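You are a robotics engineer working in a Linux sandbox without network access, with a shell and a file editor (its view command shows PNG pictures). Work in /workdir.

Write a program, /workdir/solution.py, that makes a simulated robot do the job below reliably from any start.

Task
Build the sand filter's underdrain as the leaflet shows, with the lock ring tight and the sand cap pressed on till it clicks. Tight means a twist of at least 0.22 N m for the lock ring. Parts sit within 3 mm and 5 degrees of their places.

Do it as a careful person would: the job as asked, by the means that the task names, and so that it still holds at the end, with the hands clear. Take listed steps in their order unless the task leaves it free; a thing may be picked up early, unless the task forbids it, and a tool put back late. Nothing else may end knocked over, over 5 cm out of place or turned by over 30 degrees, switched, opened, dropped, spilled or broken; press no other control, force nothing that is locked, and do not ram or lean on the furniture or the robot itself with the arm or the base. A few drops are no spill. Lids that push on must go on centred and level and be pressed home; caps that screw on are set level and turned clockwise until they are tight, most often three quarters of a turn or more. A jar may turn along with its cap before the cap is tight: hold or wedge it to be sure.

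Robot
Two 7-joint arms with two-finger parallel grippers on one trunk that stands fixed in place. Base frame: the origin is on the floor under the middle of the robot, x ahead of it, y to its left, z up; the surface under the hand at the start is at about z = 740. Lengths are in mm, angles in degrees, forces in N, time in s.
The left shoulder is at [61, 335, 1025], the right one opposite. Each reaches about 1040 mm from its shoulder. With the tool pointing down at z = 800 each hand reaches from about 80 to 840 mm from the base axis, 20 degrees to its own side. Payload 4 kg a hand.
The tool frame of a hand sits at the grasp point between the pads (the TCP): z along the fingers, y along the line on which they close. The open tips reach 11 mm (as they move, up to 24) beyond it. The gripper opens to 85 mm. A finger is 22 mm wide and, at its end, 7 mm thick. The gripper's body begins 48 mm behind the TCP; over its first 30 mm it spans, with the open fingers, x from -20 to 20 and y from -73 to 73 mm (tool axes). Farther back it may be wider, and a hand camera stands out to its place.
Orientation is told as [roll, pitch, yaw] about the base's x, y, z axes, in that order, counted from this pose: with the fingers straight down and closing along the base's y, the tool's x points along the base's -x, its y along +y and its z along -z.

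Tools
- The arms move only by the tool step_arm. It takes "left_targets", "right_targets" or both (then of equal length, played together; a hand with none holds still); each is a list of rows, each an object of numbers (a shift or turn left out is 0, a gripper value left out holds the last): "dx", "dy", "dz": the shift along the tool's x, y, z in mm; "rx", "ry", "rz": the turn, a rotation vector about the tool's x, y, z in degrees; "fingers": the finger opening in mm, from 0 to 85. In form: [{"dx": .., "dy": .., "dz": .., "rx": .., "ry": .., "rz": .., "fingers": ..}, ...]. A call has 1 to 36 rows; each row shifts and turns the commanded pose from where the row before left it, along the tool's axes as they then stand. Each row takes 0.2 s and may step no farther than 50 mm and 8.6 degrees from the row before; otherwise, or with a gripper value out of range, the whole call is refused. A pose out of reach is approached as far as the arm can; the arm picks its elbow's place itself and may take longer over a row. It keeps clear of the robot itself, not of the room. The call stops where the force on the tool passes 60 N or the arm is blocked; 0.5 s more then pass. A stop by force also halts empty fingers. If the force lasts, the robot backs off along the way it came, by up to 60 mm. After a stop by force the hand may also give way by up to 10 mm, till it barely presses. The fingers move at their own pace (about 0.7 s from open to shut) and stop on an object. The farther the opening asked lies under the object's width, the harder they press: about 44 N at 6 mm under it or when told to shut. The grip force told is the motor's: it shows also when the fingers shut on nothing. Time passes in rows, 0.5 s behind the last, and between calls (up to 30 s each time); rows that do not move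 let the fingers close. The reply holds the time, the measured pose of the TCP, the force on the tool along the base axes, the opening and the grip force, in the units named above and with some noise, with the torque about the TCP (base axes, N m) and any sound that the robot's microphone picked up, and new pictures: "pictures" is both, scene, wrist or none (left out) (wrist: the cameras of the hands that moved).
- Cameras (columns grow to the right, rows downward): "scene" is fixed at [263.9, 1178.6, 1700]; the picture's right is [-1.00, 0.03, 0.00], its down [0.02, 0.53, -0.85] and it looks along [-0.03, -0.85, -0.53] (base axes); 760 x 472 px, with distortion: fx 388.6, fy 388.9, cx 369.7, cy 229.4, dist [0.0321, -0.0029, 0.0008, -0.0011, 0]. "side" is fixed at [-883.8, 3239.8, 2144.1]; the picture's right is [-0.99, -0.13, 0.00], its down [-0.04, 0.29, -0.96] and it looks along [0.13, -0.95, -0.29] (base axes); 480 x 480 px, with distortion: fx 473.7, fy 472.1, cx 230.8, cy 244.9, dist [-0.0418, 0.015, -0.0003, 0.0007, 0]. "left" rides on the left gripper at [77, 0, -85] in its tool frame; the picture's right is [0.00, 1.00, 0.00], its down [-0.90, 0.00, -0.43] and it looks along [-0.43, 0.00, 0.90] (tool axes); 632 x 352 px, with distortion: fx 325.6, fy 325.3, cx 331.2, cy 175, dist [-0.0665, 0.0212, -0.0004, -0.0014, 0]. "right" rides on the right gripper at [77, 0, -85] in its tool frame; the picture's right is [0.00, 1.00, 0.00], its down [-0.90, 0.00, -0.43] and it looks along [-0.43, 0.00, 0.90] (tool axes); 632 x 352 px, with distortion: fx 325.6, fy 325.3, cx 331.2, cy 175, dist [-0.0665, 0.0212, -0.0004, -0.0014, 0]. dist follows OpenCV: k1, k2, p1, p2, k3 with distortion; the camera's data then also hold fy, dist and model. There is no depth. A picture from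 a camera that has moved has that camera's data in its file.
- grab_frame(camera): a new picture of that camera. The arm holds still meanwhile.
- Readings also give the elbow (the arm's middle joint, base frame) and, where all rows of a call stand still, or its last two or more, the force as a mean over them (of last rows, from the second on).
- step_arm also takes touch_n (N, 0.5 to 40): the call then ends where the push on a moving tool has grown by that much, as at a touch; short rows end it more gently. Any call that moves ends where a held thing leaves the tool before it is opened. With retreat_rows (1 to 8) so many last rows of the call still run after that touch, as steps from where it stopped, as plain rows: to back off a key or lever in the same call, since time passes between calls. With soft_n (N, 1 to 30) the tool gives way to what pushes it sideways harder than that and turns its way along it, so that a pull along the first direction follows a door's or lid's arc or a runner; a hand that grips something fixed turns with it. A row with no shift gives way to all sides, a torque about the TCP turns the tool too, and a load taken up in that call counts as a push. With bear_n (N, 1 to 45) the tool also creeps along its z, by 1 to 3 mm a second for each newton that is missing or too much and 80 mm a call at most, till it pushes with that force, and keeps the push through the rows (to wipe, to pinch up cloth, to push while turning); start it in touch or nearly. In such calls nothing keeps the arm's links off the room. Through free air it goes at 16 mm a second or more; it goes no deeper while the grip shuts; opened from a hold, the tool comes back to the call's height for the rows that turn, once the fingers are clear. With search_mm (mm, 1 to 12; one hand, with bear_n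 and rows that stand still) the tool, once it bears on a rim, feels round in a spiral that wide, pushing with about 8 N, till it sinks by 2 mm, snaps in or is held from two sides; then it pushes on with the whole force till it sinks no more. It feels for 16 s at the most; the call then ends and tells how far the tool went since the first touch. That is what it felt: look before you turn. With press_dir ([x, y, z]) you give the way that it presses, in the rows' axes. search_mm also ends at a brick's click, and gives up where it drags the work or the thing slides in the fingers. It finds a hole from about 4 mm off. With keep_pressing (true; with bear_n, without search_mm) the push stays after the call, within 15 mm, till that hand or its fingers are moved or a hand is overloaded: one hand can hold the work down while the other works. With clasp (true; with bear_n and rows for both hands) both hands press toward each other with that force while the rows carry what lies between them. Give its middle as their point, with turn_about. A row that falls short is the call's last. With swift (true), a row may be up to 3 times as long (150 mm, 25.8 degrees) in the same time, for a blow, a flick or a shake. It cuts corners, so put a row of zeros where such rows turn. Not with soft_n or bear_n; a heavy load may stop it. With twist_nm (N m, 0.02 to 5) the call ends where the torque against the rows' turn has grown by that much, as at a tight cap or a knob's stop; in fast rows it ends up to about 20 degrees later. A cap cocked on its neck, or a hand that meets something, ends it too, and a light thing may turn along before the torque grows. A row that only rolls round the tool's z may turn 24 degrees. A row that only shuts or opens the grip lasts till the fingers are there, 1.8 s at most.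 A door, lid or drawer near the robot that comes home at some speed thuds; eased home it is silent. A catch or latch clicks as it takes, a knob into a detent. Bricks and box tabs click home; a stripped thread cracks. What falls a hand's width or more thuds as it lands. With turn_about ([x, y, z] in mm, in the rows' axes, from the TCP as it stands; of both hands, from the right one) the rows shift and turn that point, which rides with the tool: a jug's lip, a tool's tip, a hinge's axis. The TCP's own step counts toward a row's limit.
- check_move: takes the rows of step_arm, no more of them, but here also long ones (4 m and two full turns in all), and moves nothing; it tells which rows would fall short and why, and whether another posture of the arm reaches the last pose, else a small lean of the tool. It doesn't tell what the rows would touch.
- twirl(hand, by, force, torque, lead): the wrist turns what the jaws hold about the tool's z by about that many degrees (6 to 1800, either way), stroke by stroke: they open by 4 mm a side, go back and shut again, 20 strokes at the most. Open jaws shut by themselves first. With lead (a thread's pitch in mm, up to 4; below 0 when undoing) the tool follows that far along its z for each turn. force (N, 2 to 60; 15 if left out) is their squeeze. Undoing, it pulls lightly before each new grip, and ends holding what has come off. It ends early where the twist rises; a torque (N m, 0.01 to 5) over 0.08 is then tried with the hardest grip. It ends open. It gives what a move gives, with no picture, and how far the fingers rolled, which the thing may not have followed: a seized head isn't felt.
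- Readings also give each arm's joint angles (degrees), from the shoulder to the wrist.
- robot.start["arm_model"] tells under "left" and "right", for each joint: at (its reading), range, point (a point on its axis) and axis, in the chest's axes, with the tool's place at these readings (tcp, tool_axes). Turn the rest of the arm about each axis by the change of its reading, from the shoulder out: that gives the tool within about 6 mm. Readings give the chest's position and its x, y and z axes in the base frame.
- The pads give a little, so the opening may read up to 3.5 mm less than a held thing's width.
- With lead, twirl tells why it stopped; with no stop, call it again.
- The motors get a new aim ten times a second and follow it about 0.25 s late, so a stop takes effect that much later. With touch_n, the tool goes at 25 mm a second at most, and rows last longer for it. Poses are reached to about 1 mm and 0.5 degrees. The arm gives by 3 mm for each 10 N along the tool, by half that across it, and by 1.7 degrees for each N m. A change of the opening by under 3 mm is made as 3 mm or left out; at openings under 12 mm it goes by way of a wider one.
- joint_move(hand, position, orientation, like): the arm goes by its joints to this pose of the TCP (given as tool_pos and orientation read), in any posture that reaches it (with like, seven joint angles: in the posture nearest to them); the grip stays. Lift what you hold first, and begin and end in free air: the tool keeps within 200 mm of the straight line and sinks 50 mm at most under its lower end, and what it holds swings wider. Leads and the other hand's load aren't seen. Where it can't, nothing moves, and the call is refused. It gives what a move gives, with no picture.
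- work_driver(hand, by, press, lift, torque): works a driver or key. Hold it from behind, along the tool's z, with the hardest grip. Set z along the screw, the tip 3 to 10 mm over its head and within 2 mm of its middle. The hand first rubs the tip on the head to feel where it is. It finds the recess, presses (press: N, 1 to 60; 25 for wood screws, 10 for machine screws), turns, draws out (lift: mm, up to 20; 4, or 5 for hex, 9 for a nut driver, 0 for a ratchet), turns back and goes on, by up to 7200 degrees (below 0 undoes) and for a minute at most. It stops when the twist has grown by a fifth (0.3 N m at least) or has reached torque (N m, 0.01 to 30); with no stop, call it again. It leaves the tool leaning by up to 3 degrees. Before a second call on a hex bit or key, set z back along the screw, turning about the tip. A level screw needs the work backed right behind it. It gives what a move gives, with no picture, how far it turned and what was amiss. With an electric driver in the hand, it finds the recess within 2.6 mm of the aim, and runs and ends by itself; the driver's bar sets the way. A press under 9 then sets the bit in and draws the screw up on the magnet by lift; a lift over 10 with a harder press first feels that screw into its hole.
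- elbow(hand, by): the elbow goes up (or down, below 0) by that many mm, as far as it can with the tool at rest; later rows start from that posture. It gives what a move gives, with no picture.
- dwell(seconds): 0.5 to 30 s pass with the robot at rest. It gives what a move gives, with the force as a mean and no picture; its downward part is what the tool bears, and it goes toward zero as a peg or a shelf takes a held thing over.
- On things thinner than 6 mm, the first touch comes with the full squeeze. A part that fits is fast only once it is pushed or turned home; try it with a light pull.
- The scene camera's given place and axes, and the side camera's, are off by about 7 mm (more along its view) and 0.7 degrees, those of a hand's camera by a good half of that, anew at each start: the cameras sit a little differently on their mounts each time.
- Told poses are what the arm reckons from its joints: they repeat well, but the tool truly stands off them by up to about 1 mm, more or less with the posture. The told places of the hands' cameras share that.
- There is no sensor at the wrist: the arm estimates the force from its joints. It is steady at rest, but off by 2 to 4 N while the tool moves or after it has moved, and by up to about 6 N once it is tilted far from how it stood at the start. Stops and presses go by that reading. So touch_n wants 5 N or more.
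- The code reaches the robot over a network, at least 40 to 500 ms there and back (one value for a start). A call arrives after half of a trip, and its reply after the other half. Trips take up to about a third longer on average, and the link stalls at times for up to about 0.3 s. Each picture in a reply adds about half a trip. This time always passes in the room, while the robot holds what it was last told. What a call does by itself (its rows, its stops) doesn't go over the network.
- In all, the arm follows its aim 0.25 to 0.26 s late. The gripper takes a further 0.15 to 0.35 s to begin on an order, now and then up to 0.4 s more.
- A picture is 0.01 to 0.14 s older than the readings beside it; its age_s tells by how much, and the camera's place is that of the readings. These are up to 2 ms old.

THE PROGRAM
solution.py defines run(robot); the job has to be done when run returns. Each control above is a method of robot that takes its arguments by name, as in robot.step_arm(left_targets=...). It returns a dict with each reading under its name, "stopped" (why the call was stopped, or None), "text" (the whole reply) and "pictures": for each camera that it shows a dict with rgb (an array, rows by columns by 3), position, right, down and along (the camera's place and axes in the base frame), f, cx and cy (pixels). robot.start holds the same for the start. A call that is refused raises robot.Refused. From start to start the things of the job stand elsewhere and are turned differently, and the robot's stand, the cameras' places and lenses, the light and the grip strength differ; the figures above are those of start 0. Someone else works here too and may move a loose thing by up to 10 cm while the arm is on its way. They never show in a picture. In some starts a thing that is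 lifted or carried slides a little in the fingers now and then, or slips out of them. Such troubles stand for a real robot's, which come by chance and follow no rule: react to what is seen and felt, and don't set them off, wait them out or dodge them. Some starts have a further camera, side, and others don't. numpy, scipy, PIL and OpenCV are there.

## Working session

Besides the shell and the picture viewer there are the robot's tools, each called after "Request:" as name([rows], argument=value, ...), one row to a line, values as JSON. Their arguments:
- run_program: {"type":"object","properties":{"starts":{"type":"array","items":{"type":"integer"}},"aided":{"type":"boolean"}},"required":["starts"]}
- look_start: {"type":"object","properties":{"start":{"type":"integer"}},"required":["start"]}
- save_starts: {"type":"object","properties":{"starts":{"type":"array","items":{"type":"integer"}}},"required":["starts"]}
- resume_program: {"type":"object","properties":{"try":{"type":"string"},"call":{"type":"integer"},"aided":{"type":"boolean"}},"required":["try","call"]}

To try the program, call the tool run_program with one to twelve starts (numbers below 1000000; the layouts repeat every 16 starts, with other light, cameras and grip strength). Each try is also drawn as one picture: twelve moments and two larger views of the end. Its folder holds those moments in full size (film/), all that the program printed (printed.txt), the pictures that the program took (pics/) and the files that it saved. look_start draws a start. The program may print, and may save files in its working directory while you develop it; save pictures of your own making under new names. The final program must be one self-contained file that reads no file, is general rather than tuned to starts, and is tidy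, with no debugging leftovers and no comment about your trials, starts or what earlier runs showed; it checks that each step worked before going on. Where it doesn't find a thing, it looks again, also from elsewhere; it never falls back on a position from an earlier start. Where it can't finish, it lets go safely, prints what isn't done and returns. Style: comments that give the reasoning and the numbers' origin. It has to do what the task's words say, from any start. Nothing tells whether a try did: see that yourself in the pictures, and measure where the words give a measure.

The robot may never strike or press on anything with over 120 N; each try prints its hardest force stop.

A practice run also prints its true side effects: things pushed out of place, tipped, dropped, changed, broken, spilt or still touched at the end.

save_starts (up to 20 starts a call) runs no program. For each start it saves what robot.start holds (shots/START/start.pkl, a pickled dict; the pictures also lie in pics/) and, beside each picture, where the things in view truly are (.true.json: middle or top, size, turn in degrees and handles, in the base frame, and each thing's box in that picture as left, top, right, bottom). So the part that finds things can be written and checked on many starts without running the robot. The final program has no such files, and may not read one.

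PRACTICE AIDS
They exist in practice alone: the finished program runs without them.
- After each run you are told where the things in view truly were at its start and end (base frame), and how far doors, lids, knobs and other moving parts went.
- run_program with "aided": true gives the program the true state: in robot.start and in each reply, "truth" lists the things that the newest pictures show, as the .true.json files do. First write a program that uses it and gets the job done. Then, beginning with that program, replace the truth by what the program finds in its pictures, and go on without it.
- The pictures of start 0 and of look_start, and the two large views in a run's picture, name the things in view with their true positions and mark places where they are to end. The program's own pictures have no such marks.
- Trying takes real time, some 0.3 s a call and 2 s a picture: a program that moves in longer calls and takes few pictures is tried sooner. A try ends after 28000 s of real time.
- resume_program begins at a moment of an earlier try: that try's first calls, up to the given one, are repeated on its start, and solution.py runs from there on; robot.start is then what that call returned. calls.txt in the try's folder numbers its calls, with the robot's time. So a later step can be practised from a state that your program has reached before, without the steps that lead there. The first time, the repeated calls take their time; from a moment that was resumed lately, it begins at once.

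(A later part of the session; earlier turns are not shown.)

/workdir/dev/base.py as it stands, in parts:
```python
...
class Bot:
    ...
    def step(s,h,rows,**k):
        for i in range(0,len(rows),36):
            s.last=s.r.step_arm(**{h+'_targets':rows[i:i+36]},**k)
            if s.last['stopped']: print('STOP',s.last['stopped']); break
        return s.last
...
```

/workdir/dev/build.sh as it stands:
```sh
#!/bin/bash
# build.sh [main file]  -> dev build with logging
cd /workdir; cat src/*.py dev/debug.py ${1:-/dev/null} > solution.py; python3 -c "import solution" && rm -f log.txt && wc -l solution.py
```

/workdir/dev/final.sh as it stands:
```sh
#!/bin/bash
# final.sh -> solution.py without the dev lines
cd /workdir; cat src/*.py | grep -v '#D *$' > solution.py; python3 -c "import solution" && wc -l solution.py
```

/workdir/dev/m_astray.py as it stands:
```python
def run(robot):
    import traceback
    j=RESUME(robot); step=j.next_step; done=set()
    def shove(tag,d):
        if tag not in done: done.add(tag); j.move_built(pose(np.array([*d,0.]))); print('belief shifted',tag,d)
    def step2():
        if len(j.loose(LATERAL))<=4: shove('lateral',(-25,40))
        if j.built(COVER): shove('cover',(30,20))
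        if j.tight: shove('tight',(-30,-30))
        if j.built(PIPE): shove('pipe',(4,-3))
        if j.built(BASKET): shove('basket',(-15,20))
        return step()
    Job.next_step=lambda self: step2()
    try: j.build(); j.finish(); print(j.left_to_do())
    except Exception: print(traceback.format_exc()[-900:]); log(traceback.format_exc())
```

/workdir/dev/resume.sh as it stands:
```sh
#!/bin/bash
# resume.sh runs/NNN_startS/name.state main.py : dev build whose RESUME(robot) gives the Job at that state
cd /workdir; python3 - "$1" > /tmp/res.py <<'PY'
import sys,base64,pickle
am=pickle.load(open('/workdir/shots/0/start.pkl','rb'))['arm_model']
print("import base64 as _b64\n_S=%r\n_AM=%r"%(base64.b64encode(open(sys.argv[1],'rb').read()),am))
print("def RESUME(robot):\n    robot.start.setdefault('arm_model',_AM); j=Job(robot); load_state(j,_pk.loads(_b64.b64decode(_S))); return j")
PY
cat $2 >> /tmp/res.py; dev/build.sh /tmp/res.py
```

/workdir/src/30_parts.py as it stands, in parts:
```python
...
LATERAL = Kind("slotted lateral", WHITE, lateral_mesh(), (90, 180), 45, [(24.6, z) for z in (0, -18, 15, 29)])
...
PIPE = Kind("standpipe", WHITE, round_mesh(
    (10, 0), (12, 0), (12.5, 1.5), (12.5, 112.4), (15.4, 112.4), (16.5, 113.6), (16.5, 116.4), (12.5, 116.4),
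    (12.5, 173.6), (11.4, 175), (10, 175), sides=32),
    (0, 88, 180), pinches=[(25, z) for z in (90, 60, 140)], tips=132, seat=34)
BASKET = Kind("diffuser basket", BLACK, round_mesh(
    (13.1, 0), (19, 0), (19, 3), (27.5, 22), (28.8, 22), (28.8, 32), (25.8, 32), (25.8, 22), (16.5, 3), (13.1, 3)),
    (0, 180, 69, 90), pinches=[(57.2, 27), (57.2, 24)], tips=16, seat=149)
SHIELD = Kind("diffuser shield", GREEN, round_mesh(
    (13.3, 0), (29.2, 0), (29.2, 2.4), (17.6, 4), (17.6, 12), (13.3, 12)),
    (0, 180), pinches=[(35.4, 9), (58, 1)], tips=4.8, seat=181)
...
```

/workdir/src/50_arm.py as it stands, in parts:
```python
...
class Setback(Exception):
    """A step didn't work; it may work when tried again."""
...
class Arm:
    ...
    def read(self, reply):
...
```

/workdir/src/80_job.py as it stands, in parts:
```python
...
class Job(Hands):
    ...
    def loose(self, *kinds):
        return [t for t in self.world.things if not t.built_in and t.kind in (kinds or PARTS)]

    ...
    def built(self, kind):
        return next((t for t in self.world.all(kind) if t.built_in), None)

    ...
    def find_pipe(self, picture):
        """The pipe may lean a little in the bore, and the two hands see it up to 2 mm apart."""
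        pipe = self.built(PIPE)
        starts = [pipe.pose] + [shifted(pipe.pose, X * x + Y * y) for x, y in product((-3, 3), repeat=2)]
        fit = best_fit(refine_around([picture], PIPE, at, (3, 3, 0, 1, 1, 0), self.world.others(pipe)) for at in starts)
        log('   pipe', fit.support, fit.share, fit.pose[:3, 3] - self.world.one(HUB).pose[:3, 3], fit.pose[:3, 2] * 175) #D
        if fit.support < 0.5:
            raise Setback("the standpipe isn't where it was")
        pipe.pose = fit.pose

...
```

```bash
cd /workdir && export OMP_NUM_THREADS=1 OPENBLAS_NUM_THREADS=1 && python3 - <<'E'
p='src/80_job.py'; s=open(p).read()
s=s.replace('''        if fit.support < 0.5:
            raise Setback("the standpipe isn't where it was")
''','''        self.astray = fit.support < 0.65        # a true fit gives 0.8 and more, a false one about 0.5
        if self.astray:
            raise Setback("the standpipe isn't where it was")
''')
open(p,'w').write(s)
E
grep -n "SETBACK" runs/067_start313/log.txt | head -4; awk '/hub has been moved/{f=NR} {a[NR]=$0} END{for(i=f-8;i<f+45;i++) print substr(a[i],1,190)}' runs/067_start313/log.txt; grep "   pipe [0-9]" runs/067_start313/log.txt
```

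```text
29:[269] SETBACK the hub has been moved
72:[337] SETBACK the slotted lateral isn't where it was
81:[350] SETBACK the slotted lateral isn't between the fingers
311:[716] SETBACK the standpipe isn't where it was
[259]   pic 47 left [394.2 245.9 837.3]
[263]   pic 48 left [400.9 225.6 767.6]
[263]    at grasp 0.96 0.94 shift [0.09 0.18 0.26] [-0.   -0.13 -0.02] in tool [-0.19  0.14 13.95] q [14.4, 35.2, -3.2, 123.2, 4.9, 21.9, 49.2]
[264]    closed 23.7 29.5 [ 0.3 -0.6  0.9]
[265] INSERT 1 twist 122.34
[269]   pic 49 left [600.2 151.2 805.9]
[269]    grip [-0.18 -0.   14.05] free 0.92 0.75 [ 0.05 -0.05  0.24] [ 0.   -0.03  0.06] 23.7
[269]    refit filter hub 0.84 0.48 [559.93  59.68 739.65] moved [ 25.2  -39.17   0.  ] 0.19
[269] SETBACK the hub has been moved
[269] STATE s02 calls 26
[274]    spot [700.   280.   739.65] pitch -0.07 of -0.07 spin 120 gap 35
[278]   pic 50 left [700.2 280.3 792.8]
[278]    grip [-0.13 -0.   14.29] free 0.95 0.75 [-0.02 -0.08 -0.09] [-0.01  0.1   0.06] 23.7
[281]    set down [701.48 280.05 753.3 ] wanted [700.   280.   753.67] tilt 90.27
[284]   pic 51 left [681.8 287.2 833.8]
[284] PICK slotted lateral [701.87 279.96 753.65] left cost 0.32 rpy [  0.  -0. 159.] twist 16.19
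[287]   pic 52 left [683.1 286.8 836.1]
[291]   pic 53 left [701.  280.2 766.5]
[291]    at grasp 0.93 0.93 shift [-0.49  0.04  0.35] [-0.   -0.02  0.01] in tool [ 1.   -0.03 12.84] q [7.2, 61.3, 7.2, 57.4, -7.3, 62.1, 20.8]
[292]    closed 23.7 29.4 [-0.4  0.   1.8]
[293] INSERT 1 twist 119.43
[298]   pic 54 left [624.5 112.3 806.1]
[298]    grip [ 0.91 -0.   13.04] free 0.95 0.74 [-0.02  0.14  0.38] [-0.   -0.19  0.01] 23.7
[298]    refit filter hub 0.92 0.37 [559.65  59.64 739.65] moved [-0.28 -0.04  0.  ] -0.04
[299]      settle [-0.32  0.23  0.18]
[300]      settle [ 0.18  0.03 -0.02]
[302]    mid None [-5.52  1.03  0.58]
[304]    down [ 0.48 -1.12  1.48] [0.7 0.4 4.2] [12.1, 58.0, -18.4, 68.7, 19.1, 55.9, 107.9]
[307]   pic 55 left [641.3 125.8 833.7]
[307]    seated 0.87 0.97 [ 0.   -1.29  1.09] 0.03
[307] STATE s03 calls 50
[307] PICK slotted lateral [499.94 260.32 753.65] left cost 0.37 rpy [   0.   -0. -171.] twist -18.52
[312]   pic 56 left [480.6 257.1 835.7]
[316]   pic 57 left [500.2 260.  767. ]
[316]    at grasp 0.95 0.93 shift [-0.35 -0.08  0.58] [0.   0.03 0.06] in tool [-0.1   0.09 13.35] q [18.8, 41.5, 14.6, 106.8, -17.1, 33.7, -2.3]
[317]    closed 24.1 28.9 [-0.6 -0.3  0.9]
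[318] INSERT 6 twist -120.23
[322]   pic 58 left [550.1 -24.1 806.7]
[322]    grip [-0.01 -0.   13.25] free 0.89 0.73 [-0.25  0.17 -0.16] [-0.02 -0.27 -0.09] 23.7
[322]    refit filter hub 0.9 0.36 [560.78  59.6  739.65] moved [ 1.13 -0.04  0.  ] -0.26
[324]      settle [-0.72  0.09 -0.36]
[325]      settle [ 1.08 -0.61  1.14]
[325]      settle [-0.52 -0.31  0.54]
[326]      settle [-0.42 -0.21 -0.66]
[328]    mid None [-5.56  0.14  1.35]
[330]    down [0.14 0.43 1.34] [-0.7  0.9  4.1] [51.4, 59.7, 34.0, 69.3, -33.9, 61.0, -98.1]
[333]   pic 59 left [549.  -43.5 832.6]
[333]    seated 0.81 0.98 [0.   2.07 0.98] 1.58
[333] STATE s04 calls 67
[333] PICK slotted lateral [627.03 371.19 753.65] left cost 1.34 rpy [   0.   -0. -109.] twist -67.0
[337]   pic 60 left [620.2 352.2 838.3]
[337] SETBACK the slotted lateral isn't where it was
[337] STATE s05 calls 69
[694]    pipe 0.88 0.84 [-2.2   2.79 34.  ] [ -1.36  -0.6  174.99]
[716]    pipe 0.5 0.54 [-3.66  1.97 34.01] [ -2.13   0.22 174.99]
[738]    pipe 0.51 0.55 [-3.43  2.09 34.01] [ -1.93   0.32 174.99]
[759]    pipe 0.45 0.68 [-6.52 -0.89 34.02] [ -3.39  -2.08 174.95]
[783]    pipe 0.57 0.59 [-3.18  2.43 34.01] [ -2.57   0.25 174.98]
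[802]    pipe 0.41 0.64 [ 0.61  0.16 34.01] [ -2.22   0.29 174.99]
[826]    pipe 0.47 0.58 [-0.27  1.84 34.01] [ -2.21  -0.12 174.99]
[848]    pipe 0.46 0.68 [-2.04  3.07 34.01] [ -2.95   0.99 174.97]
[870]    pipe 0.52 0.55 [-3.    1.06 34.01] [ -2.96   0.71 174.97]
[893]    pipe 0.44 0.62 [-2.25  5.21 34.01] [ -1.73   2.15 174.98]
[917]    pipe 0.55 0.57 [-3.56 -0.03 34.01] [ -2.85   1.22 174.97]
[935]    pipe 0.42 0.68 [-9.61 -6.24 34.02] [ -2.79   2.01 174.97]
```

```bash
cd /workdir && export OMP_NUM_THREADS=1 OPENBLAS_NUM_THREADS=1 && python3 - <<'E'
s=open('dev/m_astray.py').read()
a=s.index("        if len(j.loose(LATERAL))"); b=s.index("        return step()")
open('dev/m_astray2.py','w').write(s[:a]+"        if j.built(PIPE): shove('pipe',(7,-6))\n        if j.built(BASKET): shove('basket',(-15,20))\n        if j.built(SHIELD): shove('shield',(30,10))\n"+s[b:])
E
dev/resume.sh runs/046_start313/s21.state dev/m_astray2.py
```

```text
2457 solution.py
```

Request:
resume_program(try="046_start313", call=384, aided=true)

```text
start 313: the program ran to its end; ended at 964 s after 166 calls; force stops 0; side effects: none; picture: runs/068_start313/film.png
truly, at the start (base frame, mm): filter hub middle [581.0, -119.0, 772.0], turned -171.0 degrees; slotted lateral middle [519.0, 190.0, 754.0], turned -168.0 degrees; slotted lateral middle [400.0, 226.0, 754.0], turned 109.0 degrees; slotted lateral middle [730.0, 104.0, 754.0], turned 114.0 degrees; slotted lateral middle [655.0, -4.0, 754.0], turned -179.0 degrees; slotted lateral middle [600.0, 79.0, 754.0], turned 159.0 degrees; slotted lateral middle [510.0, -18.0, 754.0], turned -177.0 degrees; slotted lateral middle [659.0, 217.0, 754.0], turned -19.0 degrees; slotted lateral middle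 [623.0, 360.0, 754.0], turned 71.0 degrees; hub cover middle [421.0, -385.0, 747.0], turned 97.0 degrees; sealing ring middle [413.0, -40.0, 744.0], turned 173.0 degrees; standpipe middle [750.0, -473.0, 827.0], turned 15.0 degrees; diffuser basket middle [619.0, -256.0, 756.0], turned 119.0 degrees; diffuser shield middle [480.0, -255.0, 746.0], turned 80.0 degrees; lock ring middle [429.0, -509.0, 748.0], turned 94.0 degrees; sand cap middle [529.0, -366.0, 751.0], turned -81.0 degrees
truly, at the end (base frame, mm): filter hub middle [562.0, 56.0, 772.0], turned 158.0 degrees; slotted lateral middle [484.0, 87.0, 754.0], turned 160.0 degrees; slotted lateral middle [639.0, 89.0, 754.0], turned 24.0 degrees; slotted lateral middle [593.0, 134.0, 754.0], turned 69.0 degrees; slotted lateral middle [530.0, 134.0, 754.0], turned 113.0 degrees; slotted lateral middle [531.0, -22.0, 754.0], turned -111.0 degrees; slotted lateral middle [486.0, 23.0, 754.0], turned -155.0 degrees; slotted lateral middle [596.0, -20.0, 754.0], turned -65.0 degrees; slotted lateral middle [640.0, 25.0, 754.0], turned -21.0 degrees; hub cover middle [563.0, 56.0, 771.0], turned 125.0 degrees; standpipe middle [562.0, 56.0, 861.0], turned 62.0 degrees; diffuser basket middle [563.0, 56.0, 905.0], turned 149.0 degrees; diffuser shield middle [563.0, 56.0, 927.0], turned 100.0 degrees; lock ring middle [562.0, 56.0, 795.0], turned -82.0 degrees; sand cap middle [562.0, 56.0, 949.0], turned -31.0 degrees; pipe holder middle [680.0, -385.0, 753.0], turned -90.0 degrees
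belief shifted pipe (7, -6)
Setback: the right hand can't get there
belief shifted basket (-15, 20)
Setback: the standpipe isn't where it was
belief shifted shield (30, 10)
Setback: the standpipe isn't where it was
[]
```

```bash
cd /workdir && grep -E "   pipe [0-9]|refit|lowered|SETBACK|seated" runs/068_start313/log.txt | cut -c1-160
```

```text
[645] SETBACK the right hand can't get there
[673]    pipe 0.7 0.88 [-7.44  5.69 34.01] [  1.95  -0.4  174.99]
[678]    lowered [-0.07 -0.42 -0.64] height 208.36 seat 149 [0. 1. 2.]
[685]    lowered [ -1.8    0.58 -60.42] height 148.55 seat 149 [-1.7  0.3  7.3]
[688]    seated 0.93 0.91 [-0.15  0.26  0.55] 0.2
[702]    pipe 0.51 0.53 [-9.8  3.9 34. ] [  0.73   0.67 175.  ]
[702] SETBACK the standpipe isn't where it was
[726]    refit lock ring 0.83 0.8 [562.82  56.28 785.74] moved [  8.39 -14.56   0.  ] -0.0
[740]    pipe 0.77 0.66 [-0.58  1.15 34.  ] [  0.5   -0.89 175.  ]
[746]    lowered [ -0.61   0.62 -27.64] height 181.36 seat 181 [-0.1  0.1  3. ]
[750]    seated 0.72 0.83 [ 0.49 -0.11 -0.61] 1.62
[764]    pipe 0.48 0.32 [ 0.53  6.69 34.  ] [  0.5   -0.84 175.  ]
[764] SETBACK the standpipe isn't where it was
[788]    refit lock ring 0.67 0.89 [562.54  56.48 785.74] moved [-30.27  -9.8    0.  ] -0.0
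[805]    pipe 1.0 0.34 [-0.4  -0.19 34.  ] [  0.36   0.31 175.  ]
[810]    lowered [ -0.97  -0.19 -10.91] height 198.08 seat 197.5 [-0.1 -1.2  2.1]
[813]    seated 1.0 1.0 [0.17 0.63 1.63] 0.16
[821]    seated 1.0 1.0 [0.71 0.23 1.07] 0.22
[833]    refit lock ring 0.95 0.72 [563.09  56.47 785.74] moved [ 0.54 -0.01  0.  ] -0.0
[956]    refit lock ring 0.97 0.72 [562.62  56.35 785.65] moved [-0.47 -0.12  0.  ] -0.0
```

```bash
cd /workdir && head -14 runs/068_start313/log.txt | cut -c1-260; awk -F'[][]' '$2>=829' runs/068_start313/log.txt | grep -v TRUE | cut -c1-260 | head -40; grep -n "can't get there" -B28 -A3 src/70_hands.py | head -80
```

```text
[634] PICK diffuser basket [ 619.01 -256.15  755.74] right cost 0.14 rpy [   0.   -0. -165.] twist -6.96
[645]    follow right {} [ 600.3 -261.   846. ] F [-0.8  0.6  0.2] open 73.2 right hand out of reach, approached as far as the arm can: row 1 (row 1: joint 7 at its end (1 is at the shoulder); short by 0.0 mm and 8.0 degrees)
[645] SETBACK the right hand can't get there
[645] STATE s01 calls 3
[657]   pic 96 right [ 440.2 -539.4 1070.2]
[657] PICK diffuser basket [ 618.79 -258.15  755.74] right cost 0.76 rpy [  0.  -0. 150.] twist 37.84
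[663]    call elbow {'by': 82.50918229900367} [ 600.8 -248.5  845.7] [1.3, 44.0, -12.7, 80.8, 10.6, 56.5, -46.5] F [-0.7  1.   1.1] 
[663]   pic 97 right [ 600.8 -248.5  845.7]
[667]   pic 98 right [ 619.1 -256.1  775.8]
[667]    at grasp 0.9 1.0 shift [ 0.4   0.12 -0.87] [ 0.   -0.17  0.  ] in tool [ 0.04 -0.07 36.06] q [1.4, 51.7, -11.1, 79.5, 11.4, 50.0, -45.9]
[668]    closed 57.2 31.9 [ 1.  -1.1  1.9]
[673]   pic 99 right [ 521.3   50.7 1006.5]
[673]    grip [ 0.17  0.   36.26] free 0.91 0.76 [-0.45 -0.29  0.25] [ 0.01  0.18 -0.  ] 57.2
[673]    pipe 0.7 0.88 [-7.44  5.69 34.01] [  1.95  -0.4  174.99]
[829]   pic 127 right [ 569.8   63.  1020.2]
[833]   pic 128 right [ 568.1   11.6 1021. ]
[833]    refit lock ring 0.95 0.72 [563.09  56.47 785.74] moved [ 0.54 -0.01  0.  ] -0.0
[833]    laterals 8 -21.74 [array([3.5, 5.2]), array([3.7, 5.1]), array([4. , 5.2]), array([4.2, 6. ]), array([4.3, 5.8]), array([4.4, 5.6]), array([3.9, 4.9]), array([3.5, 5.2])]
[870]      settle [-0.35  0.13 -0.03]
[944] STATE s10 calls 159
[948]   pic 129 left [ 524.8   34.4 1019.8]
[952]   pic 130 left [ 603.2   35.2 1018.8]
[956]   pic 131 left [ 561.9  101.6 1019.6]
[956]    refit lock ring 0.97 0.72 [562.62  56.35 785.65] moved [-0.47 -0.12  0.  ] -0.0
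[956]    laterals 8 -22.38 [array([1.1, 1.7]), array([1. , 1.6]), array([1.1, 1. ]), array([0.6, 0.6]), array([1.5, 1.9]), array([1.6, 2.2]), array([1.1, 1.7]), array([1.7, 2.1])]
[956] STATE s11 calls 165
27-        opening = max(arm.opening, fingers or 0)
28-
29-        def gap_at(p):
30-            low = lowest(hand_boxes(opening), p)
31-            if arm.held is not None:
32-                low = min(low, carry(p @ arm.grip, arm.held.kind.cloud)[:, 2].min())
33-            return min(clearance(arm, p, opening, points), low - self.world.table)
34-
35-        # Things are known to a few mm, so 20 is ample; near its ends a way can't be clearer than they are.
36-        wanted = np.clip(min(gap_at(arm.aim), gap_at(target)) - 1, 0.5, 20)
37-        # The pipe may hang lower than it was taken, so it is lifted before it goes across.
38-        least = (max if arm.held is not None and arm.held.kind is PIPE else min)(arm.aim[2, 3], target[2, 3])
39-        for other_way in (False, True):
40-            best = (-np.inf, None)
41-            for height in np.arange(least, max(1130, least + 1, arm.aim[2, 3] + 1), 25):
42-                route = arm.route(target, height, other_way)
43-                halves = [blend(a, b, 0.5) for a, b in zip([arm.aim] + route, route)]
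44-                gap = min(map(gap_at, route + halves))
45-                if gap >= best[0]:
46-                    best = gap, route
47-                if gap >= wanted:
48-                    break
49-            stop = arm.follow(best[1] + [target], fingers)
50-            if stop:
51-                raise Setback("%s hand: %s" % (arm.side, stop))
52-            if arm.is_at(target, 5, 3):
53-                return
54-            arm.raise_elbow()
55:        raise Setback("the %s hand can't get there" % arm.side)
56-
57-    def park(self, arm):
58-        """Out of the other arm's way and above the leaflet's height."""
```

```bash
cd /workdir && awk -F'[][]' '$2>=500' runs/046_start313/log.txt | grep -E "laterals|SETBACK|follow|PICK|WEDGE|stroke|twist " | cut -c1-230 | tail -50; sed -n '/    def route/,/    def /p' src/50_arm.py;  sed -n '/    def twist/,/    def /p' src/50_arm.py
```

```text
[510]    laterals 4 -7.65 [array([2.8, 3.7]), array([2.7, 3.8]), array([1.3, 1.9]), array([0.7, 0.6])]
[516] WEDGE -9.44 [-30.8  116.18  32.12] [-29.16469949366141, -7.361259649114355, 1.9175027857007114] -125.24
[538]    stroke 654.6 19.4 0.01 [563.2  55.3 815.2] None
[551]    stroke 410.9 50.1 0.01 [563.   56.3 811.5] None
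[563]    stroke 163.7 55.5 0.07 [563.1  55.6 809.7] None
[574]    stroke 24.9 156.8 0.05 [563.  56. 809.] None
[575]    twist 22.9 0.0 -0.02
[575]    twist 20.9 0.01 -0.05
[576]    twist 18.7 0.01 -0.17
[577]    twist 16.9 0.01 0.13
[578]    twist 14.8 0.0 -0.25
[579]    twist 13.0 0.02 -0.18
[579]    twist 10.7 0.02 -0.18
[580]    twist 8.8 0.01 -0.1
[581]    twist 6.8 0.02 0.18
[582]    twist 4.8 0.01 -0.11
[583]    twist 2.9 0.01 -0.16
[584]    twist 0.9 0.0 -0.29
[584]    twist -1.0 0.01 -0.02
[585]    twist -3.1 0.02 -0.08
[586]    twist -5.3 0.0 -0.09
[587]    twist -7.1 0.0 -0.07
[588]    twist -8.9 -0.01 -0.24
[588]    twist -11.1 0.0 -0.18
[589]    twist -12.9 0.01 -0.1
[590]    twist -15.0 -0.0 -0.06
[591]    twist -17.0 0.03 -0.04
[592]    twist -19.0 0.07 -0.02
[592]    twist -20.7 0.12 -0.02
[593]    twist -21.7 0.24 0.09
[594]    twist -22.4 0.25 0.24
[595]    twist -23.3 0.28 0.26
[596]    twist -24.3 0.32 0.25
[607]    laterals 4 -29.69 [array([0.5, 0.4]), array([0.4, 0.5]), array([0.5, 0.8]), array([0.6, 0.9])]
[607] PICK standpipe [ 749.93 -473.41  827.24] right cost 16.08 rpy [  0.   8. 165.] twist 3.94
[634] PICK diffuser basket [ 619.01 -256.15  755.74] right cost 0.14 rpy [   0.   -0. -165.] twist -6.96
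[659] PICK diffuser shield [ 479.91 -255.03  745.74] right cost 0.08 rpy [   0.   -0. -165.] twist -4.19
[681] PICK sand cap [ 529.06 -366.36  751.14] right cost 0.08 rpy [  0.  -0. 180.] twist -3.88
[712]    follow right {'bear_n': 25} [563.4  57.5 984.2] F [-0.6  0.6 24.5] open 0.0 heard: snap
[726]    laterals 8 -29.61 [array([0.1, 0.2]), array([ 0.1, -0.1]), array([0.2, 0. ]), array([0.4, 0.6]), array([0.6, 0.7]), array([0.8, 0.7]), array([0.8, 0.4]), array([0.6, 0.4])]
    def route(self, target, height, other_way=False):
        """Up to a height, across, and down to the target."""
        above = [self.within_reach(shifted(p, Z * (height - p[2, 3]))) if p[2, 3] < height - 1 else p
                 for p in (self.aim, target)]
        up = straight(self.aim, above[0]) if above[0] is not self.aim else []
        down = straight(above[1], target) if above[1] is not target else []
        return up + self.sweep(*above, other_way) + down

    @property
    def flipped(self):
    def twist(self, p):
        """The last joint's angle at this pose, counted about the tool's z. It ends at 175 either way."""
        bend_axis = np.cross(self.forearm(p), p[:3, 2])
        return heading(-(bend_axis @ p[:3, :3])[[1, 0]])

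    def within_reach(self, p, lean=LEAN):
```

```bash
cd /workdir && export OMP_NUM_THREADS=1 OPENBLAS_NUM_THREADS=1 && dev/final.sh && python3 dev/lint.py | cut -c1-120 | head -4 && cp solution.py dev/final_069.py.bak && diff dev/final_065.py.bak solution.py
```

```text
2314 solution.py
unused top ['run']
attrs set, never read set()
unused in locate {'taken'}
long []
603a604,613
> def refine_around(pictures, kind, at, freedom=ON_TABLE, others=()):
>     """Fit a thing that is seen close up. From over 1.5 mm off, a fit may take the inner edge of a thin
>     wall for the outer one, so it starts from nine places 2 mm apart, and the best one is taken further."""
>     def fit_from(start):
>         return refine(pictures, kind, start, freedom, others=others, reaches=(5, 3, 2, 1.5, 1.5))
> 
>     best = best_fit(fit_from(shifted(at, X * x + Y * y)) for x, y in product((0, -2, 2), repeat=2))
>     return fit_from(best.pose)
> 
> 
1628c1638
<         self.tight = self.clicked = self.straight = False
---
>         self.tight = self.clicked = self.straight = self.astray = False
1745c1755
<         fit = refine(pictures, kind, thing.pose, others=others, reaches=(5, 3, 2, 1.5, 1.5))
---
>         fit = refine_around(pictures, kind, thing.pose, others=others)
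1747c1757,1758
<             fit = best_fit([fit, refind(pictures, kind, thing.pose, 110, others=others)])
---
>             elsewhere = refind(pictures, kind, thing.pose, 110, others=others).pose
>             fit = best_fit([fit, refine_around(pictures, kind, elsewhere, others=others)])
1749c1760,1761
<         if fit.support < 0.4:                   # the hub's black edges on black bring it down to 0.7 as it is
---
>         self.astray = fit.support < 0.4         # the hub's black edges on black bring it down to 0.7 as it is
>         if self.astray:
1755c1767
<     def find_hub(self, pictures):
---
>     def find_hub(self, pictures, close=True):
1759c1771
<         if not self.built(LOCK) and not self.loose(LATERAL):
---
>         if close and not self.built(LOCK) and not self.loose(LATERAL):
1872c1884
<         self.refit(pictures, self.built(HUB))
---
>         self.find_hub(pictures, close=False)
1894c1906
<                 self.find_pipe([picture])
---
>                 self.find_pipe(picture)
1900,1901c1912,1913
<     def find_pipe(self, pictures):
<         """The pipe may lean a little in the bore."""
---
>     def find_pipe(self, picture):
>         """The pipe may lean a little in the bore, and the two hands see it up to 2 mm apart."""
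1903,1905c1915,1918
<         fit = refine(pictures, PIPE, pipe.pose, (3, 3, 0, 1, 1, 0),
<                      others=self.world.others(pipe), reaches=(8, 5, 3, 2, 1.5))
<         if fit.support < 0.5:
---
>         starts = [pipe.pose] + [shifted(pipe.pose, X * x + Y * y) for x, y in product((-3, 3), repeat=2)]
>         fit = best_fit(refine_around([picture], PIPE, at, (3, 3, 0, 1, 1, 0), self.world.others(pipe)) for at in starts)
>         self.astray = fit.support < 0.65        # a true fit gives 0.8 and more, a false one about 0.5
>         if self.astray:
2227a2241,2242
>         if self.astray:                         # the work wasn't found from close by
>             return self.find_hub(self.look_at_work(), close=False)
```

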